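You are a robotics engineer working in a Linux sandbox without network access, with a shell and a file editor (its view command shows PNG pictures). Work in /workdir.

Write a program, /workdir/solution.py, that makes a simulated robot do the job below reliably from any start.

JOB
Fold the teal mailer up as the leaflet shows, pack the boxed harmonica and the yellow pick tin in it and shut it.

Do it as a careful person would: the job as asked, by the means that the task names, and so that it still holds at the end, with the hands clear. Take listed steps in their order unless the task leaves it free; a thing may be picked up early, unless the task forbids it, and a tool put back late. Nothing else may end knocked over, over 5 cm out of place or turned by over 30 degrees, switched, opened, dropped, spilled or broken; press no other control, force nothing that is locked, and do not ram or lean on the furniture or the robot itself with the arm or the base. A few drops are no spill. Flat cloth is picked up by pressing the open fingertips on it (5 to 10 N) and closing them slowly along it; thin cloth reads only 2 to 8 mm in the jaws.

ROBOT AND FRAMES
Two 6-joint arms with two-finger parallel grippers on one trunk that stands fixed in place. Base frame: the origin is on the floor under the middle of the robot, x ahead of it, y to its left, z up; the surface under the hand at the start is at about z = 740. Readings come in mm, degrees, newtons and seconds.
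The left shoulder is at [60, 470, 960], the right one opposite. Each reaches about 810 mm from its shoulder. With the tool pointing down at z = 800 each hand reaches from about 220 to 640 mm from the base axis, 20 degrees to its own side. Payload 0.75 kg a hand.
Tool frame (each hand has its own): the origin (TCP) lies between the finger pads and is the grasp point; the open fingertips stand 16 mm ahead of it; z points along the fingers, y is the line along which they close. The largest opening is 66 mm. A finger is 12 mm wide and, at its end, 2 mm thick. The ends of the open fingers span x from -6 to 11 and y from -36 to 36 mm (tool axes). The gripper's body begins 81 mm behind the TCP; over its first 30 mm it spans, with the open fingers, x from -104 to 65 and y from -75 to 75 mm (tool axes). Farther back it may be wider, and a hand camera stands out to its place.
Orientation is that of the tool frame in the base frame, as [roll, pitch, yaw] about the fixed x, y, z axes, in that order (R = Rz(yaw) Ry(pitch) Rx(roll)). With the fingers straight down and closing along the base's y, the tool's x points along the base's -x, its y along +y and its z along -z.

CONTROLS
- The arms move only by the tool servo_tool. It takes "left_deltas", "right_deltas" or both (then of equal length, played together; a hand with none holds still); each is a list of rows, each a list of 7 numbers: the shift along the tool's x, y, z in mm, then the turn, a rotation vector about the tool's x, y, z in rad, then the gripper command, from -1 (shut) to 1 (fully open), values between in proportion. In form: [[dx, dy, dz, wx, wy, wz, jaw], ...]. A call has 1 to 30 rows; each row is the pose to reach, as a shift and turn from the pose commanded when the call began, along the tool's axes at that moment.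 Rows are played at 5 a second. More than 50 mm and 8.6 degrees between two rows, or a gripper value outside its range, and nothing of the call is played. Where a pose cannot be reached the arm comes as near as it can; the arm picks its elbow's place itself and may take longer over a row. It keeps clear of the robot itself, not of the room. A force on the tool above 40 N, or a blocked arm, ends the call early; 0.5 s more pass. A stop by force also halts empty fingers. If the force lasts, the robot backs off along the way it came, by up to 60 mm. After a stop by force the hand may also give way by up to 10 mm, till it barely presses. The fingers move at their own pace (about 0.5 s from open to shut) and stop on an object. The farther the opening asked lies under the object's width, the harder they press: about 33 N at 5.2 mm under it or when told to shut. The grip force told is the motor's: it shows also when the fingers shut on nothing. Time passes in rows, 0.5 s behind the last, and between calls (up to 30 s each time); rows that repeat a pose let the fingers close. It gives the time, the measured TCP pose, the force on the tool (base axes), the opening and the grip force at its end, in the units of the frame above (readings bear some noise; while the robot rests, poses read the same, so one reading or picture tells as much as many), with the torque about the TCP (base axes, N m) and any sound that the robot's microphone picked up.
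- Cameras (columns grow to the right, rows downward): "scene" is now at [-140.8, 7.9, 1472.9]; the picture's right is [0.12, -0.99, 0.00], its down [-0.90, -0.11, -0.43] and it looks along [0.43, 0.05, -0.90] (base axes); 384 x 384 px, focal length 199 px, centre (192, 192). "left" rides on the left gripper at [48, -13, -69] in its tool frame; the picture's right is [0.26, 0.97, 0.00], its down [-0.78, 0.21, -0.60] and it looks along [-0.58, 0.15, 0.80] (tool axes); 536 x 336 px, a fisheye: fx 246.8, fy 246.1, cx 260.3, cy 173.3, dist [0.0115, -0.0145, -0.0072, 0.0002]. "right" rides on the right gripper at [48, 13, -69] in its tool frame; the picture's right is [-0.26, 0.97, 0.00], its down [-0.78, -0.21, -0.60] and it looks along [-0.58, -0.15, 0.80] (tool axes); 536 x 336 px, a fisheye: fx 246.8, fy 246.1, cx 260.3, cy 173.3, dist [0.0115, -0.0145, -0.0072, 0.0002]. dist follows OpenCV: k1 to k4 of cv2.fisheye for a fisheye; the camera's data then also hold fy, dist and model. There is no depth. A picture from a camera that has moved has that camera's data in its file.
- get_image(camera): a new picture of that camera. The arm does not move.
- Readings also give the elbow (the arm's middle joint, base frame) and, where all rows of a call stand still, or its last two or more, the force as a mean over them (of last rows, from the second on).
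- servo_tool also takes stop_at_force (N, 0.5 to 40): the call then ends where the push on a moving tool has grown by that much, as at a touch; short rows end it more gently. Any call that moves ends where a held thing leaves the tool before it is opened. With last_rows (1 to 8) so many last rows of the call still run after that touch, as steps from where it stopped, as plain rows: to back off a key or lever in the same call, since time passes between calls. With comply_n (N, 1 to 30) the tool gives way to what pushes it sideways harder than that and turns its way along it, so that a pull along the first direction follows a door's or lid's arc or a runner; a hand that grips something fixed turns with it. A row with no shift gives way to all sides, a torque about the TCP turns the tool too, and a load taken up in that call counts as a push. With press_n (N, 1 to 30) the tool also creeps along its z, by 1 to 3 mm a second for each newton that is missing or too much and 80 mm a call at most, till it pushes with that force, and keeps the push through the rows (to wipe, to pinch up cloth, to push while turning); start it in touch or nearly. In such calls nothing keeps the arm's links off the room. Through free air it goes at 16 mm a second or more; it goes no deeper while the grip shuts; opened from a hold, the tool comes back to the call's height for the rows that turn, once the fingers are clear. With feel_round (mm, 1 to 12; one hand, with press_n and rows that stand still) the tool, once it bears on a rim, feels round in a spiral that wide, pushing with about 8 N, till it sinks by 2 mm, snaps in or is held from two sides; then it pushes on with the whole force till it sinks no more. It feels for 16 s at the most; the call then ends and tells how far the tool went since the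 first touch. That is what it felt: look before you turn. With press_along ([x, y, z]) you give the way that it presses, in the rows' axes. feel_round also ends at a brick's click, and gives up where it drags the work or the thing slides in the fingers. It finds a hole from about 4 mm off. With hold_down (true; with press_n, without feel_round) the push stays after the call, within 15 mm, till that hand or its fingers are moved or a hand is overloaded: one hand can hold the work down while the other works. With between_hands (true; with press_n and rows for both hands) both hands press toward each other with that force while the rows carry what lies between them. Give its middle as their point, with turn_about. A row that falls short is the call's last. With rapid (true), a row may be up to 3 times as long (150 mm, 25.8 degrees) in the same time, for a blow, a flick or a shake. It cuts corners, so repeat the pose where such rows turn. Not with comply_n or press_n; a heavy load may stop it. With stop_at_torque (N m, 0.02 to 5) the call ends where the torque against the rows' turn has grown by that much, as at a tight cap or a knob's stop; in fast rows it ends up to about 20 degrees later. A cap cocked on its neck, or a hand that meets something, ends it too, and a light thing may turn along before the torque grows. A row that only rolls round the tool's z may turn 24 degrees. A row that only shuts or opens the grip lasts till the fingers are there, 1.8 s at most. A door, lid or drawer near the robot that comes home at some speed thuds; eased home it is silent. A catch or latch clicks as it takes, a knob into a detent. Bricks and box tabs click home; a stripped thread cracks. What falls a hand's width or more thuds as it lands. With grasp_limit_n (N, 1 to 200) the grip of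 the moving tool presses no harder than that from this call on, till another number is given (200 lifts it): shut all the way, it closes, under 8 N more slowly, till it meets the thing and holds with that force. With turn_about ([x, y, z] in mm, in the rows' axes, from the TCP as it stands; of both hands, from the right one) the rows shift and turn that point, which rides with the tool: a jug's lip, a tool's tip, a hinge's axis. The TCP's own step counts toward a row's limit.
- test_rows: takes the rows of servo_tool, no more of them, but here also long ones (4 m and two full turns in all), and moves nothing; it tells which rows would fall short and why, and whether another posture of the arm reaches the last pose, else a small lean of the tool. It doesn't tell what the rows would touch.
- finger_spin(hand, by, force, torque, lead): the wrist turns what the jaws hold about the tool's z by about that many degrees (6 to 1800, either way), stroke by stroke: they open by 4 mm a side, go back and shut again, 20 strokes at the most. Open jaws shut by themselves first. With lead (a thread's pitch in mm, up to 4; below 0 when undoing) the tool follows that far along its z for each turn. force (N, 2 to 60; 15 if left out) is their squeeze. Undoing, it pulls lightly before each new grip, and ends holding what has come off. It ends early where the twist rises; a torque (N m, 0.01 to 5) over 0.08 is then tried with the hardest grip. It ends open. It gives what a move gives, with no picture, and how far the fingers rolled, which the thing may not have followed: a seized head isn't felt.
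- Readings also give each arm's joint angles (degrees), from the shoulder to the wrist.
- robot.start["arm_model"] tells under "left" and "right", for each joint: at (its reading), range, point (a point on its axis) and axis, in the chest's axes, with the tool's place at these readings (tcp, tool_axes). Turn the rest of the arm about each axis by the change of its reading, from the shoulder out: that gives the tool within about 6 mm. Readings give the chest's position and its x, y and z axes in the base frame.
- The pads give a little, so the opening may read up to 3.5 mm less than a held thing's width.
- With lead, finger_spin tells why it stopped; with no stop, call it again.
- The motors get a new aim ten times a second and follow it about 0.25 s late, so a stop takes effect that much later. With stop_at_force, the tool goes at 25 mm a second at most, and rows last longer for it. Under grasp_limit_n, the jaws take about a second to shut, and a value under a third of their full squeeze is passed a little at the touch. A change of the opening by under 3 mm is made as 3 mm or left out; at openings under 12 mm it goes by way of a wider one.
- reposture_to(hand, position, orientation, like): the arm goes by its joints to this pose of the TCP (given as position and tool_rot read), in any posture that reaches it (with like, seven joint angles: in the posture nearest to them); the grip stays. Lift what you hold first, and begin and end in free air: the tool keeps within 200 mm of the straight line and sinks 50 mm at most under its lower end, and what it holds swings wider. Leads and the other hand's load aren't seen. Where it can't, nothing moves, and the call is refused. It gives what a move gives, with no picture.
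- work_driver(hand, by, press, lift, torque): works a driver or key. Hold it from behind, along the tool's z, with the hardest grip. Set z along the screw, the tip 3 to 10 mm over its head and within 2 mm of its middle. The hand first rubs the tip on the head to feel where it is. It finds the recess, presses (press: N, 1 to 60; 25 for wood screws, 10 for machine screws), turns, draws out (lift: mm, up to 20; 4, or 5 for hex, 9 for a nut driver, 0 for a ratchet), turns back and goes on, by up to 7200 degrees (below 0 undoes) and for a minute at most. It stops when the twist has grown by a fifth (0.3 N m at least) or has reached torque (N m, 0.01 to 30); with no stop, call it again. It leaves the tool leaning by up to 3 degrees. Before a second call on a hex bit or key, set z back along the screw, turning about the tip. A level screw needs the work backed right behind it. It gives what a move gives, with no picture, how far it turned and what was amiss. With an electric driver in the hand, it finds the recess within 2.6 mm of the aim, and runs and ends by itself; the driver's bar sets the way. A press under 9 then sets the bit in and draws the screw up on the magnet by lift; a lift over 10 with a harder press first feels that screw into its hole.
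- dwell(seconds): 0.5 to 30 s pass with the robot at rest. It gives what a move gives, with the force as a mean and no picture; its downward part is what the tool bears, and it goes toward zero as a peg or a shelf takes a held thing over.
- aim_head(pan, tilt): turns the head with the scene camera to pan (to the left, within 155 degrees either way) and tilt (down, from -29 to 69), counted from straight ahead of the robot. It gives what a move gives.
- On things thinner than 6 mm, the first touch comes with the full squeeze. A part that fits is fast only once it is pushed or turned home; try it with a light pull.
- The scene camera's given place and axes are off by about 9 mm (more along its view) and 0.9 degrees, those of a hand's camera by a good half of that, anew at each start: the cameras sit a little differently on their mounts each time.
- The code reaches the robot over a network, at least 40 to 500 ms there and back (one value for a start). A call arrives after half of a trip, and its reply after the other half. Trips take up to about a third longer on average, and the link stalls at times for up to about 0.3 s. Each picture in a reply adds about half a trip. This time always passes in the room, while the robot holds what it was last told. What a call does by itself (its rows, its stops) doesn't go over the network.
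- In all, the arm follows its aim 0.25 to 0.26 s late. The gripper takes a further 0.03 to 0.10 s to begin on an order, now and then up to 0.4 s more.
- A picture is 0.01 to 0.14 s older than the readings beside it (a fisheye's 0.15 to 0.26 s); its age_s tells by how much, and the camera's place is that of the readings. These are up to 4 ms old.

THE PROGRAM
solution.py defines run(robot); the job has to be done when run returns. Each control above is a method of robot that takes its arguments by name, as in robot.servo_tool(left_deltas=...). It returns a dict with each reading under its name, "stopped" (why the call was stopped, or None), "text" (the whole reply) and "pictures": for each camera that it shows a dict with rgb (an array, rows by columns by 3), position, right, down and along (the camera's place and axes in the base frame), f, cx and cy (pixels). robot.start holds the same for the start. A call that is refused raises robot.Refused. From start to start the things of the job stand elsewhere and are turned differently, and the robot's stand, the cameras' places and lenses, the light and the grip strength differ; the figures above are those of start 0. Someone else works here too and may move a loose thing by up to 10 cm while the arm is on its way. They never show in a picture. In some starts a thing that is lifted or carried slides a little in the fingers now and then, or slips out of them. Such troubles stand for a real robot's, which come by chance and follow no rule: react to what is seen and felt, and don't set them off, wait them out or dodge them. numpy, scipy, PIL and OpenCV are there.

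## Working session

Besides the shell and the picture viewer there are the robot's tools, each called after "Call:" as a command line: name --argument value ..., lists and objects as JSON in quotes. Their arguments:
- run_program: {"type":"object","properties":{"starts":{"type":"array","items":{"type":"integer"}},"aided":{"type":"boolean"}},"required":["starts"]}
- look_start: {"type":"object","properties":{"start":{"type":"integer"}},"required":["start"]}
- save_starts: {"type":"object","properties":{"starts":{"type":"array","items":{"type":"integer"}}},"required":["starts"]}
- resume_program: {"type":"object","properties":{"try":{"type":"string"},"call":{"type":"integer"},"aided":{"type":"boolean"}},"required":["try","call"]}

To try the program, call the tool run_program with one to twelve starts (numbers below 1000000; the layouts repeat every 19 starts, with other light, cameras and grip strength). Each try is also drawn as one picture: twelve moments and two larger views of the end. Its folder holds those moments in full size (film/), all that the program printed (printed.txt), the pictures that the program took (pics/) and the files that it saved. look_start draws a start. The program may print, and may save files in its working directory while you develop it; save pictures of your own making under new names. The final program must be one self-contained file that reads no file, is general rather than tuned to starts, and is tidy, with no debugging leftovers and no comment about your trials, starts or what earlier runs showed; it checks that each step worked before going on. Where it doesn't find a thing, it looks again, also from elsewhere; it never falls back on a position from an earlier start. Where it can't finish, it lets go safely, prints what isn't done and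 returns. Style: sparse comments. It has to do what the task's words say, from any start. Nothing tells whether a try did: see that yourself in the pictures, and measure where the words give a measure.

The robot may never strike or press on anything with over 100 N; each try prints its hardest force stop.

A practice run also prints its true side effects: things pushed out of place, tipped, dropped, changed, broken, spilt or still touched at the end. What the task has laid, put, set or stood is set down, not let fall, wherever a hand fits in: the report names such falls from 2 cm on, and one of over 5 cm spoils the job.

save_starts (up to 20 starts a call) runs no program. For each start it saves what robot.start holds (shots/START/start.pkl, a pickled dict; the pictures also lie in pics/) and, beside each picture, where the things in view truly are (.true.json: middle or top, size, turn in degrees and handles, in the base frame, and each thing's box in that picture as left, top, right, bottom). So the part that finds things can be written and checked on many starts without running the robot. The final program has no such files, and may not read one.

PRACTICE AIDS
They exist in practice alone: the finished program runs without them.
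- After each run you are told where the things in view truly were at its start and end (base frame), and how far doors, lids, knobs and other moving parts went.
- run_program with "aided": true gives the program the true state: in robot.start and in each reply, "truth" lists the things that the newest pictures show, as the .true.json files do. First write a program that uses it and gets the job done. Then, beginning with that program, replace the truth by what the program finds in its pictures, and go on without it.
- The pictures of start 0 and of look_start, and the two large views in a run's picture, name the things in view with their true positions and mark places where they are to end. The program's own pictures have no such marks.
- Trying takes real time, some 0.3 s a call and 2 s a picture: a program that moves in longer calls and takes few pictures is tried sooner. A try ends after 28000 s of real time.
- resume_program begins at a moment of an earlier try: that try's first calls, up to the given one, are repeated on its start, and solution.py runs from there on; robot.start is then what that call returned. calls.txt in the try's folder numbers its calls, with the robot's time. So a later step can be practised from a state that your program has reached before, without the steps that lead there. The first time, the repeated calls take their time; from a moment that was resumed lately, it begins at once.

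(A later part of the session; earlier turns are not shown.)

```bash
cd /workdir && ls dev dev/old && wc -l dev/*.py && cat dev/p1.py
```

```text
dev:
base.py
bot.py
box.py
cal.py
cam.py
dry.py
e1.py
e2.py
fitsag.py
geo.py
harness.py
lib.py
mk.py
mkset.py
mont.py
old
opt.py
p1.py
p2.py
parts
see.py
steps.py
top.py
tsee.py
vis.py

dev/old:
base.py
bot.py
box.py
cal.py
cal2.py
cam.py
e1.py
e10.py
e11.py
e12.py
e13.py
e14.py
e15.py
e2.py
e3.py
e4.py
e5.py
e6.py
e7.py
e8.py
e9.py
fing.py
fing2.py
fitsag.py
fr.py
geo.py
harness.py
lib.py
mk.py
mont.py
rect.py
rect2.py
see.py
steps.py
t.py
top.py
util.py
vis.py
    48 dev/base.py
   163 dev/bot.py
    42 dev/box.py
    66 dev/cal.py
    23 dev/cam.py
    35 dev/dry.py
    27 dev/e1.py
     3 dev/e2.py
    25 dev/fitsag.py
    88 dev/geo.py
    72 dev/harness.py
    25 dev/lib.py
    21 dev/mk.py
    16 dev/mkset.py
    17 dev/mont.py
    23 dev/opt.py
   366 dev/p1.py
   496 dev/p2.py
   176 dev/see.py
   308 dev/steps.py
    16 dev/top.py
    22 dev/tsee.py
    88 dev/vis.py
  2166 total
"""Folds the teal mailer, packs the harmonica and the pick tin in it and shuts it.

Lengths are in mm and angles in degrees. The mailer's frame lies in the middle of its base, with x toward the lid.
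"""
import math
import re
from collections import namedtuple

import cv2
import numpy as np
from scipy.ndimage import map_coordinates
from scipy.optimize import least_squares
from scipy.spatial.transform import Rotation

X, Y, Z = np.eye(3)
SIDE = {'left': 1, 'right': -1}
TABLE = 740.0
OPEN, SHUT = 66.0, 0.0


class Trouble(Exception):
    """A move did not work out."""


# Geometry

def sin(deg):
    return math.sin(math.radians(deg))


def cos(deg):
    return math.cos(math.radians(deg))


def norm(v):
    return np.linalg.norm(v, axis=-1)


def rodr(v):
    return cv2.Rodrigues(np.asarray(v, float))[0]


def rot(axis, deg):
    return rodr(np.asarray(axis, float) / norm(axis) * math.radians(deg))


def rpy(angles):
    return Rotation.from_euler('xyz', angles, degrees=True).as_matrix()


def rotvec(R):
    return Rotation.from_matrix(R).as_rotvec()


def angle(Ra, Rb):
    return math.degrees(norm(rotvec(Ra.T @ Rb)))


def yawed(degrees):
    return Rotation.from_rotvec(np.outer(degrees, Z), degrees=True).as_matrix()


def tool(spin):
    return rot(Z, spin) @ np.diag([-1.0, 1.0, -1.0])


def lean(out, ahead, spin):
    """The left tool's axes: spun about its length, its top leant toward the lid and then to its own side."""
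    return rot(X, -out) @ rot(Y, ahead) @ tool(spin)


class Pose(namedtuple('Pose', 'p R gap push', defaults=(OPEN, np.zeros(3)))):
    """The point between the fingertips, the tool's axes, the opening and the force put on the work."""

    def but(self, **changes):
        return self._replace(**changes)

    def moved(self, shift):
        return self._replace(p=self.p + shift)

    def back(self, distance):
        return self.moved(-distance * self.R[:, 2])

    def toward(self, other, steps):
        turn = rotvec(self.R.T @ other.R)
        return [Pose(self.p + t * (other.p - self.p), self.R @ rodr(t * turn), self.gap + t * (other.gap - self.gap),
                     self.push + t * (other.push - self.push)) for t in np.arange(1, steps + 1) / steps]


# The arms

TIP = np.array([3.6, 0, 15.7])
WRIST_AXES = np.array([[0, 0, 1.0], [0, 1, 0], [-1, 0, 0]])
LOW, HIGH = np.array([-170, -100, 22, -171, 4, -172]), np.array([170, 68, 176, 171, 123, 172])
STIFFNESS = np.array([1.3, 3.5, 4.4, .75, 2.0, .2])
SLACK = np.array([[.32, .85, .45, .14, .11, .22], [.32, .5, .55, .25, .11, .3]])


def shoulder(side):
    return np.array([60, 470 * side, 960.0])


def forward(side, q):
    """The TCP, its axes, the elbow and the wrist."""
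    upper = rot(Z, -side * q[0]) @ rot(Y, q[1])
    lower = upper @ rot(Y, q[2] - 90)
    elbow = shoulder(side) + upper @ [59.55, 0, 300]
    wrist = elbow + 300 * lower[:, 0]
    R = lower @ rot(X, -side * q[3]) @ rot(Y, q[4]) @ rot(X, -side * q[5]) @ WRIST_AXES
    return wrist + 199.7 * R[:, 2], R, elbow, wrist


def inverse(side, p, R):
    w = p - 199.7 * R[:, 2] - shoulder(side)
    upper, crook = math.hypot(59.55, 300), math.atan2(59.55, 300)
    bend = (w @ w - upper ** 2 - 300 ** 2) / (2 * upper * 300)
    if abs(bend) > 1:
        return None
    bend = math.acos(bend)
    lift = math.atan2(norm(w[:2]), w[2]) - math.atan2(300 * math.sin(bend), upper + 300 * math.cos(bend))
    yaw, q1, q2 = np.degrees([math.atan2(w[1], w[0]), lift - crook, bend + crook])
    M = (rot(Z, yaw) @ rot(Y, q1 + q2 - 90)).T @ R @ WRIST_AXES.T
    q3, q4, q5 = np.degrees([math.atan2(M[1, 0], -M[2, 0]), math.acos(np.clip(M[0, 0], -1, 1)),
                             math.atan2(M[0, 1], M[0, 2])])
    return np.array([-side * yaw, q1, q2, -side * q3, q4, -side * q5])


def hand_parts(gap):
    """Corners of the hand's convex parts, in the tool's axes from between the fingertips."""
    def block(xs, ys, zs):
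        return [(x, y, -z) for x in xs for y in ys for z in zs]
    parts = [block((-19, 14), (-75, 75), (96, 122)), block((-108, -24), (-23, 23), (113, 171)),
             block((32, 62), (-26, 26), (80, 108)), block((-31, 26), (-33, 33), (122, 330))]
    finger = [((-5, 5), (0, 2), 0), ((-20, 13), (4, 20), 40), ((-24, 16), (5, 36), 52),
              ((-26, 17), (7, 42), 75), ((-28, 18), (8, 44), 97)]
    for side in (1, -1):
        cuts = [block(xs, [side * (gap / 2 + y) for y in ys], [z]) for xs, ys, z in finger]
        parts += [p + q for p, q in zip(cuts, cuts[1:])]
    return np.array(parts, float)


def camera_of(pic):
    return np.array(pic['position'], float), np.array([pic['right'], pic['down'], pic['along']], float).T


def nominal_mount(side):
    right, along = np.array([.256 * side, .9667, 0]), np.array([-.5768, .1528 * side, .8025])
    right /= norm(right)
    along -= right * (along @ right)
    along /= norm(along)
    return np.array([48, -13 * side, -69.]), np.array([right, np.cross(along, right), along]).T


class Arm:
    """One arm, with the offsets of its joints and a model of their softness and friction."""

    def __init__(self, name, start):
        self.name, self.side = name, SIDE[name]
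        self.offsets, self.shift = np.zeros(6), np.zeros(3)
        p, angles = np.array(start[name + '_position'], float), np.array(start[name + '_tool_rot'])
        c, C = camera_of(start['pictures'][name])
        self.told_mount = (c - p) @ rpy(angles), rpy(angles).T @ C
        self.mount = nominal_mount(self.side)
        self.read(start)
        self.aim, self.way, self.slack, self.unsure = self.q, np.ones(6), SLACK.copy(), False
        self.wish = self.q + self.give(self.q, 0 * Z)
        self.command = Pose(forward(self.side, self.wish)[0], rpy(90 * np.round(angles / 90)))
        self.goal = self.pose()

    def read(self, reply):
        q = inverse(self.side, np.array(reply[self.name + '_position']), rpy(reply[self.name + '_tool_rot']))
        self.q = np.delete(reply[self.name + '_joint angles'], 2) if q is None else q
        self.width = reply[self.name + '_grip_width']

    def pose(self, q=None):
        p, R = forward(self.side, (self.q if q is None else q) + self.offsets)[:2]
        return Pose(p + self.shift + R @ TIP, R, self.width)

    def camera(self, q):
        w = self.pose(q)
        return w.p + w.R @ (self.mount[0] - TIP), w.R @ self.mount[1]

    def error(self):
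        return self.pose().p - self.goal.p

    def joints(self, w):
        q = inverse(self.side, w.p - w.R @ TIP - self.shift, w.R)
        if q is not None and ((LOW < q - self.offsets) & (q - self.offsets < HIGH)).all():
            return q - self.offsets
        return None

    def ease(self, *poses):
        """How many degrees the joints keep from their limits over these poses."""
        Q = [self.joints(w) for w in poses]
        if any(q is None for q in Q):
            return -99
        return min(np.minimum(q - LOW, (HIGH - q) * [1, 3, 1, 1, 1, 1]).min() for q in Q)

    def carry(self, q, p, gap):
        """Keeps the wrist joints of q and brings the fingertips as near to p as the arm can."""
        for _ in range(3):
            now = self.pose(q).p
            J = np.array([self.pose(q + e).p - now for e in np.eye(6)[:3]])
            q = np.clip(q + np.r_[np.linalg.solve(J @ J.T + .3 * np.eye(3), J @ (p - now)), 0, 0, 0], LOW, HIGH)
        return q, self.pose(q).but(gap=gap)

    def give(self, q, push):
        """How far the soft joints yield to the arm's weight and to a push on the work."""
        def work(q):
            p, R, elbow, wrist = forward(self.side, q)
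            return 3 * p[2] + 4.5 * wrist[2] + 4 * elbow[2] + push @ (p + R @ TIP)
        return (np.array([work(q + .01 * e) for e in np.eye(6)]) - work(q)) / math.radians(10) / STIFFNESS

    def order(self, q, gap):
        return Pose(*forward(self.side, q)[:2], gap)

    def friction(self):
        return np.where(self.way > 0, self.slack[1], -self.slack[0])

    def lead(self, q, w):
        """The command that brings the joints to q against their give and friction."""
        self.aim, self.goal = q, w
        wish = q + self.give(q, w.push)
        moves = abs(wish - self.wish) > .03
        self.way = np.where(moves, np.sign(wish - self.wish), self.way)
        self.wish = np.where(moves, wish, self.wish)
        return self.order(wish + self.friction(), w.gap)

    def relax(self):
        """After a stop the robot commands each arm to just bear its own weight."""
        q = self.q + self.give(self.q, 0 * Z) + (self.slack[1] - self.slack[0]) / 2
        self.command, self.unsure = self.order(q, self.command.gap), True

    def learn(self, gain):
        """Adapts the friction, or after a stop the command itself, to where the arm came to rest in free air."""
        if self.unsure or norm(self.error()) > 7:
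            self.command = self.order(self.wish + self.friction() + self.q - self.aim, self.command.gap)
            self.unsure = False
            return
        k = (self.way > 0).astype(int), np.arange(6)
        lag = np.clip((self.aim - self.q) * self.way, -.6, .6)
        self.slack[k] = np.clip(self.slack[k] + gain * lag, SLACK[k] - .4, SLACK[k] + .5)


def spaced(last, rows):
    """Fills in rows wherever a step is longer than the robot takes."""
    filled = []
    for row in rows:
        n = math.ceil(max(max(norm(w.p - u.p) / 46, angle(u.R, w.R) / 8.2, 1) for u, w in zip(last, row)))
        filled += zip(*[u.toward(w, n) for u, w in zip(last, row)])
        last = row
    return filled


class Bot:
    """Both arms, and what is known of the mailer and of the hold on it."""

    def __init__(self, robot):
        self.robot = robot
        self.arms = self.left, self.right = [Arm(name, robot.start) for name in SIDE]
        self.box, self.loose = None, {}
        self.holder, self.held, self.anchor = None, None, None
        self.clicks = 0

    def other(self, a):
        return self.right if a is self.left else self.left

    def call(self, name, **options):
        try:
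            return getattr(self.robot, name)(**options)
        except self.robot.Refused as why:
            for a in self.arms:
                a.relax()
            raise Trouble(str(why))

    def play(self, paths, **options):
        """paths: for each arm, rows of joint angles with the pose that they stand for."""
        rows = list(zip(*[[a.lead(q, w) for q, w in path] for a, path in paths.items()]))
        while rows:
            rows = spaced([a.command for a in paths], rows)
            for a, column in zip(paths, zip(*rows[:30])):
                u, a.command = a.command, column[-1]
                options[a.name + '_deltas'] = [
                    np.r_[(w.p - u.p) @ u.R, rotvec(u.R.T @ w.R), np.clip(w.gap / 33 - 1, -1, 1)].tolist()
                    for w in column]
            reply = self.call('servo_tool', **options)
            self.clicks += reply['text'].count('click')
            for a in self.arms:
                a.read(reply)
            stop = reply['stopped']
            if not stop:
                rows = rows[30:]
                continue
            for a in self.arms:
                a.relax()
            row = re.search(r'row (\d+)', stop)
            # Card that slides off a finger counts as a lost grip; the jaws' opening tells a real one.
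            if not row or 'left the tool' not in stop:
                raise Trouble(stop)
            rows = rows[max(1, int(row[1]) - 1):]

    def swing(self, targets, hold=1):
        """Moves through free air: the fingertips on a straight line, the wrist joint by joint."""
        ends = {a: a.joints(w) for a, w in targets.items()}
        if any(q is None for q in ends.values()):
            raise Trouble('a pose is out of reach')
        n = math.ceil(max(max(norm(w.p - a.goal.p) / 30, abs(ends[a] - a.aim)[3:].sum() / 7, 1)
                          for a, w in targets.items()))
        paths = {}
        for a, w in targets.items():
            line = zip(np.linspace(a.aim, ends[a], n + 1), np.linspace(a.pose(a.aim).p, w.p, n + 1))
            path = [a.carry(q, p, w.gap) for q, p in line]
            paths[a] = path[1:] + path[-1:] * hold
        self.play(paths)
        if hold:
            for a in targets:
                a.learn(.25)

    def follow(self, routes, step=25, turn=5, hold=0, **options):
        """routes: for each arm, an equal number of poses to pass on straight lines."""
        last, poses = [a.goal for a in routes], []
        for legs in zip(*routes.values()):
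            n = max(max(norm(w.p - u.p) / step, angle(u.R, w.R) / turn, norm(w.push - u.push) / 4, 1)
                    for u, w in zip(last, legs))
            poses += zip(*[u.toward(w, math.ceil(n - 1e-6)) for u, w in zip(last, legs)])
            last = legs
        paths = {a: [(a.joints(w), w) for w in column] for a, column in zip(routes, zip(*poses))}
        if any(q is None for path in paths.values() for q, _ in path):
            raise Trouble('a path is out of reach')
        self.play({a: path + path[-1:] * hold for a, path in paths.items()}, **options)

    def go(self, a, *route, **options):
        self.follow({a: route}, **options)

    def settle(self, a, within=1.6):
        for _ in range(3):
            if norm(a.error()) < within:
                break
            a.learn(.5)
            a.way = np.where(abs(a.aim - a.q) > .12, np.sign(a.aim - a.q), a.way)
            self.play({a: [(a.aim, a.goal)]})

    def reach(self, a, w, within=2, **options):
        self.go(a, w, hold=1, **options)
        self.settle(a, within)

    def insist(self, a):
        """Pushes on as hard as it takes to bring the fingertips to their goal."""
        way = a.goal.push / norm(a.goal.push)
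        soft = (a.pose(a.aim + a.give(a.aim, way) - a.give(a.aim, 0 * Z)).p - a.pose(a.aim).p) @ way
        for _ in range(3):
            more = np.clip(-.8 * a.error() @ way / soft, -1, 2.5)
            self.go(a, a.goal.but(push=a.goal.push + more * way), hold=6)

    def picture(self, a):
        """A picture of the hand's camera, with the joint angles at which it was taken."""
        pic = self.call('get_image', camera=a.name)['pictures'][a.name]
        c, C = camera_of(pic)
        R = Rotation.from_matrix(C @ a.told_mount[1].T).as_matrix()
        q = inverse(a.side, c - R @ a.told_mount[0], R)
        return dict(pic, q=a.q if q is None else q)

    def view(self, a=None):
        """The view of a hand's camera, or else of the head's."""
        pic = self.picture(a) if a else self.call('get_image', camera='scene')['pictures']['scene']
        return View(pic, *(a.camera(pic['q']) if a else camera_of(pic)), [arm.pose() for arm in self.arms])
```

```bash
cd /workdir && cat dev/p2.py
```

```text
# The mailer

CARD = 1.5


def mirrored(half):
    return half + [(x, -y) for x, y in half[::-1]]


def cut_panels():
    """For each panel: its parent, a point of its crease, the way from there into it, and its outline on the blank."""
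    panels = {
        'base': (None, None, None, mirrored([(-53.5, 88.3), (53.5, 88.3)])),
        'front': ('base', (-53.5, 0), (-1, 0),
                  mirrored([(-104.5, 3), (-108, 8.5), (-114.6, 10.5), (-114.6, 84.8), (-53.5, 84.8)])),
        'back': ('base', (53.5, 0), (1, 0), mirrored([(53.5, 84.8), (114.6, 84.8)])),
        'lid': ('back', (114.6, 0), (1, 0), mirrored([(114.6, 77), (218.5, 77)])),
        'tuck': ('lid', (218.5, 0), (1, 0),
                 mirrored([(218.5, 72.3), (253, 72.3), (261, 70.8), (267.4, 66.5), (271.8, 60), (273.3, 52)]))}
    ear = [(57, 84.8), (61, 134), (98, 134), (111.5, 110), (113, 84.8)]
    wing = [(118, 77), (120, 87), (124, 96), (131, 106), (140, 114.5), (150, 121.7), (162, 129), (194, 129),
            (211.5, 80), (212, 77)]
    for hand, side in SIDE.items():
        for name, parent, crease, line in (
                ('front ear', 'front', 84.8, [(-x, y) for x, y in ear]),
                ('back ear', 'back', 84.8, ear),
                ('outer', 'base', 88.3, [(-55, 88.3), (-55, 149.2), (55, 149.2), (55, 88.3)]),
                ('top', hand + ' outer', 149.2, [(-52, 149.2), (-51.5, 156.3), (51.5, 156.3), (52, 149.2)]),
                ('inner', hand + ' top', 156.3, [(-51.5, 156.3), (-48, 216), (48, 216), (51.5, 156.3)]),
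                ('wing', 'lid', 77, wing)):
            panels[f'{hand} {name}'] = parent, (0, side * crease), (0, side), [(x, side * y) for x, y in line]
    return panels


PANELS = cut_panels()
NAMES = list(PANELS)


def family(*names):
    return [n for name in names for n in (name, *family(*(child for child in NAMES if PANELS[child][0] == name)))]


def panel_map():
    labels = np.full((500, 500), -1, np.int16)
    for k, name in enumerate(NAMES):
        corners = (np.array(PANELS[name][3])[:, ::-1] + [250, 170]) * 8
        cv2.fillPoly(labels, [corners.round().astype(np.int32)], k, shift=3)
    return labels


PANEL_MAP = panel_map()


def panel_at(P):
    i = np.clip(P[..., :2] + [170.5, 250.5], 0, 499).astype(int)
    return PANEL_MAP[i[..., 0], i[..., 1]]


def card_edges():
    """Points along the panels' outlines: panel, place, tangent and whether the card is cut there."""
    rows = []
    for k, name in enumerate(NAMES):
        line = np.array(PANELS[name][3], float)
        if cv2.contourArea(line.astype(np.float32), True) < 0:
            line = line[::-1]
        for p, q in zip(line, np.roll(line, -1, 0)):
            n = round(norm(q - p) / 5)
            rows += [[k, *(p + (q - p) * (i + .5) / n), CARD, *(q - p) / norm(q - p), 0] for i in range(n)]
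    rows = np.array(rows)
    P, T = rows[:, 1:4], rows[:, 4:]
    return rows[:, 0].astype(int), P, T, panel_at(P + 1.5 * np.cross(T, Z)) < 0


EDGE_PANEL, EDGE_POINT, EDGE_WAY, EDGE_CUT = card_edges()


def turned(G, P):
    return np.einsum('nij,nj->ni', G, P)


class Box:
    """The mailer's place (x, y, yaw) and the angle of each crease."""

    def __init__(self, at, fold=None):
        self.at = np.array(at, float)
        self.fold = dict(fold or dict.fromkeys(NAMES[1:], 0.0))

    def base(self):
        return rot(Z, self.at[2]), np.array([*self.at[:2], TABLE])

    def frames(self, fold=None):
        """Turns and shifts that take each panel from the flat blank to its place in the room."""
        fold, frames = {**self.fold, **(fold or {})}, {'base': self.base()}
        for name in NAMES[1:]:
            parent, crease, way, _ = PANELS[name]
            (G, t), H, p = frames[parent], rot([way[1], -way[0], 0], fold[name]), np.array([*crease, CARD])
            frames[name] = G @ H, t + G @ (p - H @ p)
        return [np.array(column) for column in zip(*frames.values())]

    def panel(self, name, fold=None):
        return [column[NAMES.index(name)] for column in self.frames(fold)]

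    def upright(self, name, **fold):
        """A frame on the panel's crease whose axes are the mailer's while the panel stands upright."""
        G, t = self.panel(name, fold)
        return G @ rot(Y, 90), t + G @ [*PANELS[name][1], CARD]

    def local(self, p):
        G, t = self.base()
        return (p - t) @ G

    def clearance(self, w):
        G, t = self.frames()
        P = (turned(G[EDGE_PANEL], EDGE_POINT) + t[EDGE_PANEL] - w.p) @ w.R
        return min(norm(P - np.clip(P, part.min(0), part.max(0))).min() for part in hand_parts(w.gap))


# Seeing

def project(pic, P):
    """Pixels of points given in the camera's axes."""
    r = norm(P[..., :2]) + 1e-9
    if 'dist' in pic:
        t = np.arctan2(r, P[..., 2])
        scale = t * np.polyval([*pic['dist'][3::-1], 1], np.minimum(t * t, 2.2)) / r
    else:
        scale = 1 / np.maximum(P[..., 2], 1)
    return P[..., :2] * scale[..., None] * [pic['f'], pic.get('fy', pic['f'])] + [pic['cx'], pic['cy']]


def fisheye_rays(pic, uv):
    flat = (uv - [pic['cx'], pic['cy']]) / [pic['f'], pic['fy']]
    t = r = norm(flat) + 1e-9
    for _ in range(8):
        t = r / np.polyval([*pic['dist'][3::-1], 1], np.minimum(t * t, 2.2))
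    return np.c_[flat * (np.sin(t) / r)[:, None], np.cos(t)]


def sample(image, uv):
    return map_coordinates(image, [uv[..., 1], uv[..., 0]], order=1, mode='nearest')


def normals(pic, c, R, P, tangent, out):
    uv = project(pic, (P - c) @ R)
    t, o = (project(pic, (P + .1 * way - c) @ R) - uv for way in (tangent, out))
    n = np.c_[t[:, 1], -t[:, 0]] / (norm(t)[:, None] + 1e-12)
    return uv, n * np.where((n * o).sum(1) < 0, -1, 1)[:, None]


def depth(G, t, c, D):
    """How many of their own lengths the rays D go from c before they meet card."""
    o, d = np.einsum('ki,kij->kj', c - t, G)[:, None], D @ G
    u = (2 * CARD * (o[..., 2] > CARD) - o[..., 2]) / (d[..., 2] + 1e-9)
    return np.where((u > 0) & (panel_at(o + u[..., None] * d) == np.arange(len(G))[:, None]), u, np.inf).min(0)


class View:
    """A picture with its camera's place, how teal it is, and where no hand hides the room."""

    def __init__(self, pic, c, R, hands=()):
        self.pic, self.c, self.R = pic, c, R
        self.rgb = cv2.GaussianBlur(pic['rgb'].astype(np.float32), (0, 0), .7)
        self.chroma = (self.rgb[..., 1] + self.rgb[..., 2]) / 2 - self.rgb[..., 0]
        self.teal = self.chroma / (self.rgb.sum(2) + 40)
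        self.light = cv2.blur(self.rgb.max(2), (3, 3))
        hidden = np.zeros(self.teal.shape, np.uint8)
        for w in hands:
            for part in hand_parts(w.gap) @ w.R.T + w.p:
                P = np.concatenate([part * k + part[:, None] * (1 - k) for k in (.25, .5)]).reshape(-1, 3)
                if ((P - c) @ R[:, 2]).min() > 5:
                    cv2.fillConvexPoly(hidden, cv2.convexHull(self.pixels(P).astype(np.int32)), 1)
        self.known = (1 - cv2.dilate(hidden, np.ones((9, 9)))).astype(np.float32) * (self.light > 14)
        self.known[[0, -1]] = self.known[:, [0, -1]] = 0
        vote = np.clip((self.teal - .08) / .05, -1.0 * (self.light > 35), 1)
        self.vote = cv2.GaussianBlur(vote * self.known, (0, 0), 2)

    def pixels(self, P, slip=np.zeros(6)):
        return project(self.pic, (P - self.c - slip[:3]) @ (rodr(slip[3:] / 200) @ self.R))

    def expect(self, G, t, slip=np.zeros(6)):
        """The edge points at which teal should end: panel, place on the blank, pixel and outward normal."""
        Gk, tk = G[EDGE_PANEL], t[EDGE_PANEL]
        P = EDGE_POINT + np.outer(np.sign(((self.c - tk) * Gk[..., 2]).sum(1) - CARD), CARD * Z)
        D, T = turned(Gk, P) + tk - self.c, turned(Gk, EDGE_WAY)
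        out, far = np.cross(T, Gk[..., 2]), norm(D)
        pixel = np.cross(T, D)
        pixel *= (np.sign((pixel * out).sum(1)) * far / self.pic['f'] / (norm(pixel) + 1e-9))[:, None]
        brown = EDGE_CUT & (-(D * out).sum(1) * 2 * CARD * self.pic['f'] / far ** 2 > 1.5)
        shown = (depth(G, t, self.c, D - .7 * out) > 1 - 1 / far) & np.isfinite(depth(G, t, self.c, D - 5 * pixel))
        beyond = np.minimum(depth(G, t, self.c, D + .8 * pixel + .7 * out), depth(G, t, self.c, D + 4 * pixel))
        in_sight = (D @ self.R[:, 2] > .4 * far) & (D[:, 0] + self.c[0] > 170)
        k = shown & in_sight & (np.isinf(beyond) | brown & (beyond > 1))
        uv = self.pixels(self.c + D[k], slip)
        n = self.pixels(self.c + D[k] + pixel[k], slip) - uv
        return EDGE_PANEL[k], P[k], uv, n / norm(n)[:, None]

    def match(self, uv, n, reach):
        """For each pixel: how far along its normal teal ends, whether it does, and whether that can be told."""
        steps = np.arange(-reach - 3, reach + 3.1, .5)
        line = uv[:, None] + n[:, None] * steps[:, None]
        teal, chroma, known = (sample(image, line) for image in (self.teal, self.chroma, self.known))

        def by(values, shift):
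            return values[:, 6 + shift:len(steps) - 6 + shift]
        inside, outside = by(teal, -5), np.minimum(by(teal, 2), by(teal, 4))
        edge = (inside > .1) & (outside < np.minimum(inside - .1, .1)) & (by(known, 0) > .5)
        drop = (by(chroma, -2) - by(chroma, 2)) * edge
        best = (drop * (1 - .6 * (steps[6:-6] / reach) ** 2)).argmax(1)
        known = known[:, abs(steps + 1.25) < 1.5].min(1) > .5
        found = known & (drop.max(1) > 3)
        return steps[6:-6][best], found, found | known & (sample(self.light, uv - 3 * n) > 35)

    def covers(self, G, t):
        """How well the card, so placed, agrees with the teal area."""
        uv = np.mgrid[4:self.teal.shape[1]:8, 4:self.teal.shape[0]:8].reshape(2, -1).T
        return sample(self.vote, uv) @ np.isfinite(depth(G, t, self.c, fisheye_rays(self.pic, uv) @ self.R.T))


def among(panels, names):
    return np.isin(panels, [NAMES.index(name) for name in names])


def slide(box, views, skip, far):
    """Tries the mailer at many places round its own and keeps the one at which its outline fits best."""
    G, t = box.frames()
    n = min(round(far / 4), 18)
    steps, yaws = np.linspace(-far, far, 2 * n + 1), np.linspace(-.35 * far, .35 * far, 2 * math.ceil(.55 * n) + 1)
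    grid = np.stack(np.meshgrid(steps, steps, yaws), -1).reshape(-1, 3)
    score = -.05 * norm(grid)
    for v in views:
        k, P, _, normal = v.expect(G, t)
        use = np.flatnonzero(~among(k, skip))[::2 + n // 8]
        Q = (turned(G[k], P) + t[k] - t[0])[use]
        uv = v.pixels(Q @ yawed(grid[:, 2]).transpose(0, 2, 1) + t[0] + grid[:, None] * [1, 1, 0])
        score += (sample(v.vote, uv - 5 * normal[use]) - sample(v.vote, uv + 5 * normal[use])).sum(1)
    box.at = box.at + grid[score.argmax()]


def sweep(box, views, name, skip, angles):
    """Tries a panel at many angles and keeps the one at which edges and teal area fit best."""
    def score(deg):
        total, (G, t) = -.04 * abs(deg - box.fold[name]), box.frames({name: deg})
        for v in views:
            k, _, uv, n = v.expect(G, t)
            off, found, told = v.match(uv, n, 5)
            total += v.covers(G, t) + (found * (1.5 - abs(off) / 10) - .5 * told) @ ~among(k, skip)
        return total
    box.fold[name] = max(angles, key=score)


def refine(box, views, free):
    """Fits place, angles and small slips of the cameras to the edges; gives the points found and those looked for."""
    x = prior = np.r_[box.at, list(box.fold.values()), np.zeros(6 * len(views))]
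    spread = np.r_[15, 15, 10, [20 if name in free else 1 for name in box.fold], np.ones(6 * len(views))]

    def unpack(x):
        return Box(x[:3], dict(zip(box.fold, x[3:]))), x[3 + len(box.fold):].reshape(-1, 6)

    def moved(x):
        guess, slips = unpack(x)
        G, t = guess.frames()
        return np.concatenate([((v.pixels(turned(G[k], P) + t[k], slip) - uv) * n).sum(1)
                               for v, slip, (k, P, uv, n) in zip(views, slips, edges)])
    for reach in (9, 6, 4, 3):
        guess, slips = unpack(x)
        edges = [v.expect(*guess.frames(), slip) for v, slip in zip(views, slips)]
        off, found, told = np.hstack([v.match(uv, n, reach) for v, (_, _, uv, n) in zip(views, edges)])
        J, step = np.array([moved(x + .1 * e) for e in np.eye(len(x))]).T * 10, 0 * x
        for _ in range(6):
            Jw = J.T * found / (2 + 2 * ((J @ step - off) * 3 / reach) ** 2)
            step = np.linalg.solve(Jw @ J + np.diag(spread ** -2.), Jw @ off + (prior - x) / spread ** 2)
        x = x + step
    box.at = x[:3]
    box.fold.update({name: deg for name, deg in unpack(x)[0].fold.items() if name in free})
    return found @ (abs(J @ step - off) < 1.8), told.sum()


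def fit_box(box, views, free, far):
    """free: for each panel whose angle is open, the least and the most that it can be."""
    slide(box, views, family(*(name for name, (low, high) in free.items() if high - low > 20)), far)
    for i, (name, (low, high)) in enumerate(free.items()):
        sweep(box, views, name, family(*list(free)[i + 1:]), np.arange(low, high + 1, 3.))
    return refine(box, views, free)


def see(b, arms):
    """Brings the mailer's place and the angles of its loose panels up to date."""
    views = [b.view(a) for a in arms]
    for far in (16, 48, 125):
        box = Box(b.box.at, b.box.fold)
        found, sought = fit_box(box, views, b.loose, far)
        seen(b, box, views, far, found, sought)  #D
        if found > max(30, .7 * sought):
            b.box = box
            return
    raise Trouble('the mailer does not look as it should')


def oblong(length, width):
    half = [(x, width / 2, 0, 1) for x in np.linspace(-.42, .42, 7) * length]
    half += [(length / 2, y, 1, 0) for y in np.linspace(-.3, .3, 4) * width]
    return np.r_[half, -np.array(half)]


def disc(radius):
    return np.array([[radius * cos(t), radius * sin(t), cos(t), sin(t)] for t in range(0, 360, 18)])


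# rim: points with their normals; tint: how hue and brightness tell the thing from the wood round it.
Thing = namedtuple('Thing', 'rim height width yaws tint')
HARMONICA = Thing(oblong(108, 34), 21, 34, range(0, 180, 15), (-4, 0))
TIN = Thing(disc(25), 16, 50, [0], (8, 2))


def locate(thing, view, low, high, floor=TABLE):
    """Where between the corners low and high the thing's outline stands out best: a score and (x, y, yaw)."""
    r, g, b = view.rgb.transpose(2, 0, 1)
    hue = (g - b) / np.maximum(r - b, 1)
    warm = (r - b > .06 * (r + g + b + 30)) & (hue < .95)
    like = thing.tint[0] * np.where(warm, np.maximum(hue, -.1), .45) + thing.tint[1] * np.log(r + 20)

    def best(xs, ys, yaws, inset, sharpness):
        grid = np.stack(np.meshgrid(xs, ys, yaws), -1).reshape(-1, 3)
        turn = yawed(grid[:, 2]).transpose(0, 2, 1)[:, :2]
        P, n = thing.rim[:, :2] @ turn + grid[:, None] * [1, 1, 0], thing.rim[:, 2:] @ turn
        P[..., 2] = floor + thing.height * (((view.c - P) * n).sum(2) < 0)
        inner, outer = view.pixels(P - inset * n), view.pixels(P + inset * n)
        known = sample(view.known, inner) * sample(view.known, outer)
        rise = np.clip(sample(like, inner) - sample(like, outer), -1, 1) * sample(1.0 * warm, inner)
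        weight = np.maximum(known.sum(1), .8 * len(thing.rim))
        mean = (known * rise).sum(1) / weight
        score = mean - .5 * np.sqrt((known * (rise - mean[:, None]) ** 2).sum(1) / weight)
        return score.max(), np.average(grid, 0, np.exp((score - score.max()) * sharpness))
    at = best(np.arange(low[0], high[0], 6), np.arange(low[1], high[1], 6), thing.yaws, 7, 1e4)[1]
    for step, inset in ((1.5, 3.5), (.7, 2.5)):
        at = best(*(at[:, None] + np.outer([1, 1, 1.6], np.arange(-5, 6) * step)), inset, 100)[1]
    return best(*at[:, None], 5, 1)[0], at


# Measuring the arms against the flat blank

# Stretches of the blank's left half whose edges stand clear.
OUTLINE = [[(-114.7, 12), (-114.7, 84)], [(-113, 87), (-111.5, 110), (-98, 134), (-61, 134)], [(-55, 137), (-55, 148)],
           [(-51.5, 152), (-48, 216), (-38, 216)], [(-18, 216), (18, 216)], [(38, 216), (48, 216), (51.5, 152)],
           [(55, 148), (55, 137)], [(61, 134), (98, 134), (111.5, 110), (112.5, 94)],
           [(124, 96), (131, 106), (140, 114.5), (150, 121.7), (162, 129), (194, 129), (211.5, 80)],
           [(222, 72.3), (253, 72.3), (261, 70.8), (267.4, 66.5), (271.8, 60), (273.3, 52), (273.3, 0)]]
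# Where each hand looks from: place over the table, slant of the fingers and spin.
OUTLOOKS = [((-40, 170, 190), (0, 0), -50), ((10, 110, 110), (.1, -.25), -130), ((20, 30, 120), (.3, -.7), -170),
            ((0, 40, 130), (.2, -.6), 0), ((-60, 60, 110), (-.35, -.35), 10), ((60, 170, 100), (-.2, .15), -70),
            ((-30, -10, 110), (0, -.4), -90)]


def finger_edges():
    """Points on the outlines of the open fingers, with tangents and outward ways."""
    rows = []
    for s in (1, -1):
        rows += [([-1.23 - .365 * k, s * (33 + .102 * k), 15.7 - k], [-.365, s * .102, -1], -X)
                 for k in np.linspace(2, 50, 17)]
        rows += [([8.5 + .204 * k, s * (35.25 + .426 * k), 15.7 - k], [.204, s * .426, -1], X)
                 for k in np.linspace(2, 30, 15)]
        rows += [([k, s * 33, 15.7], X, Z) for k in np.linspace(.7, 6.6, 8)]
    return np.array(rows).transpose(1, 0, 2)


def fit_mount(a, pics):
    """Where the camera sits on the hand, from the fingers' outlines."""
    (c, R), pic, (P, T, O) = nominal_mount(a.side), pics[0], finger_edges()
    light = np.mean([p['rgb'].max(2).astype(np.float32) for p in pics], 0)
    coarse, fine = np.log(cv2.GaussianBlur(light, (0, 0), 1) + 20), cv2.GaussianBlur(light, (0, 0), .7)
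    n = normals(pic, c, R, P, T, O)[1][::2]
    grid = np.mgrid[-14:15, -14:15, -14:15].reshape(3, -1).T
    uv = project(pic, (P[::2] - c - grid[:, None]) @ R)
    score = np.clip(sample(coarse, uv + 2.5 * n) - sample(coarse, uv - 2.5 * n), -.3, .5).mean(1)
    x = np.r_[grid[score.argmax()], 0., 0, 0]

    def mount(x):
        return c + x[:3], rodr(x[3:] / 400) @ R

    def misses(x):
        c, R = mount(x)
        return np.r_[((project(pic, (P - c) @ R) - edge) * n).sum(1) * found, x * [.05, .05, .05, .2, .2, .2]]
    for reach in (6, 3, 2):
        uv, n = normals(pic, *mount(x), P, T, O)
        steps = np.arange(-reach - 1, reach + 1.01, .2)
        values = sample(fine, uv[:, None] + n[:, None] * steps[:, None])
        rise = values[:, 10:] - values[:, :-10]
        k = rise.argmax(1)
        found, edge = (rise.max(1) > 12) & (k > 0) & (k < rise.shape[1] - 1), uv + n * steps[5:-5][k][:, None]
        x = least_squares(misses, x, loss='cauchy', f_scale=.5).x
    note('mount', a.name, np.mean(found & (abs(misses(x)[:len(P)]) < 1)).round(2), x[:3].round(1))  #D
    return mount(x)


def match_blank(view, yaws, cell=4):
    """The place (x, y, yaw) at which the flat blank covers most teal and least wood."""
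    xs, ys = np.arange(-100, 860, cell), np.arange(-480, 480, cell)
    P = np.stack([*np.meshgrid(xs, ys, indexing='ij'), np.full((len(xs), len(ys)), TABLE + 2)], -1)
    ahead = (P - view.c) @ view.R[:, 2] > .3 * norm(P - view.c)
    teal = sample(view.teal * view.known, view.pixels(P)) * ahead
    votes = (1.0 * (teal > .06) - (teal < -.06)).astype(np.float32)
    shape, n, tries = np.array(mirrored(sum(OUTLINE, []))), 310 // cell, []
    for yaw in yaws:
        mask = np.zeros((2 * n + 1, 2 * n + 1), np.uint8)
        corners = (shape @ rot(Z, yaw)[:2, :2].T / cell + n)[:, ::-1] * 16
        cv2.fillPoly(mask, [corners.round().astype(np.int32)], 1, shift=4)
        kernel = (2.0 * mask - cv2.dilate(mask, np.ones((17, 17)))).astype(np.float32)
        score = cv2.filter2D(votes, -1, kernel, borderType=cv2.BORDER_CONSTANT) / abs(kernel).sum()
        i, j = np.unravel_index(score.argmax(), score.shape)
        tries.append((score[i, j], xs[i], ys[j], yaw))
    return np.array(max(tries)[1:], float)


def blank_outline():
    rows = []
    for line in map(np.array, OUTLINE):
        for p, q in zip(line, line[1:]):
            n, (tx, ty) = max(1, int(norm(q - p) / 4)), (q - p) / norm(q - p)
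            for x, y in p + np.outer((np.arange(n) + .5) / n, q - p):
                rows += [([x, y, 2 * CARD], [tx, ty, 0]), ([x, -y, 2 * CARD], [-tx, ty, 0])]
    P, T = np.array(rows).transpose(1, 0, 2)
    return P, T, np.cross(Z, T)


def trace_blank(view, box):
    """Points of the blank's outline with the pixels and normals at which the picture shows them."""
    (G, t), (P, T, O) = box.base(), blank_outline()
    c, R = (view.c - t) @ G, G.T @ view.R

    def misses(x):
        return ((project(view.pic, (Q[found] - c - x[:3]) @ (rodr(x[3:] / 300) @ R)) - edge[found]) * n[found]).sum(1)
    for reach in (30, 20, 12, 8, 5, 4, 3):
        Q = P - np.outer(((c - P) * O).sum(1) > 0, CARD * Z)
        uv, n = normals(view.pic, c, R, Q, T, O)
        steps = np.arange(-reach - 3, reach + 3.01, .25)
        teal = sample(view.teal * view.known, uv[:, None] + n[:, None] * steps[:, None])
        drop = (teal[:, 8:-16] - teal[:, 16:-8]) * ((teal[:, :-24] > .05) & (teal[:, 24:] < -.05))
        found, edge = drop.max(1) > .04, uv + n * steps[12:-12][drop.argmax(1)][:, None]
        if found.sum() < 20:
            return [], [], []
        x = least_squares(lambda x: np.r_[misses(x), .1 * x], np.zeros(6), loss='soft_l1',
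                          f_scale=max(reach / 8, .5)).x
        good = abs(misses(x)) < 1.2
        c, R = c + x[:3], rodr(x[3:] / 300) @ R
    return Q[found][good], edge[found][good], n[found][good]


def outlook(a, near, place, slant, spin):
    way = np.array([slant[0], a.side * slant[1], -1])
    tilt = rot(np.cross(-Z, way), math.degrees(math.atan(norm(slant)))) if any(slant) else np.eye(3)
    p = np.array([np.clip(near[0] + 30, 340, 370), .5 * near[1], TABLE]) + np.multiply(place, [1, a.side, 1])
    poses = [Pose(p + a.side * out * Y, tilt @ tool(a.side * spin)) for out in range(0, 200, 5)]
    return next((w for w in poses if a.joints(w) is not None), poses[0])


def calibrate(b):
    """Finds the blank, and from each hand's pictures of it the offsets of that arm's joints."""
    near, traces = match_blank(b.view(), range(-180, 180, 3)), []
    for a in b.arms:
        o, pics = b.other(a), []
        b.swing({o: Pose(np.array([350, o.side * 320, 980.]), tool(-o.side * 50))}, hold=0)
        for spot in OUTLOOKS:
            b.swing({a: outlook(a, near, *spot)}, hold=2)
            pics.append(b.picture(a))
        a.mount = fit_mount(a, pics)
        for pic in pics:
            view = View(pic, *a.camera(pic['q']))
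            Q, uv, n = trace_blank(view, Box(match_blank(view, near[2] + np.arange(-12, 13, 3))))
            if len(Q) > 80:
                traces.append((a, pic, Q, uv, n))
    if min(sum(trace[0] is a for trace in traces) for a in b.arms) < 4:
        raise Trouble('the hands do not see enough of the blank')

    def misses(x):
        (G, t), parts = Box(x[:3]).base(), [.5 * x[3:]]
        for a, own in zip(b.arms, x[3:].reshape(2, 9)):
            a.offsets, a.shift = own[:6], own[6:]
        for a, pic, Q, uv, n in traces:
            c, R = a.camera(pic['q'])
            parts.append(((project(pic, (Q @ G.T + t - c) @ R) - uv) * n).sum(1))
        return parts
    x = np.r_[near, np.zeros(18)]
    for loss in ('linear', 'soft_l1'):
        x = least_squares(lambda x: np.concatenate(misses(x)), x, loss=loss).x
    worst = max(np.median(abs(part)) for part in misses(x)[1:])
    note('cal', len(traces), round(worst, 2), near, x.round(1))  #D
    # A blank that was moved between the pictures leaves misses or offsets that no arm has.
    sound = worst < 1.5 and abs(x[3:].reshape(2, 9)[:, 6:]).max() < 15
    misses(x * sound)
    for a in b.arms:
        a.goal = a.pose(a.aim)
    if not sound:
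        raise Trouble('the pictures of the blank disagree')
    b.box = Box(x[:3])
```

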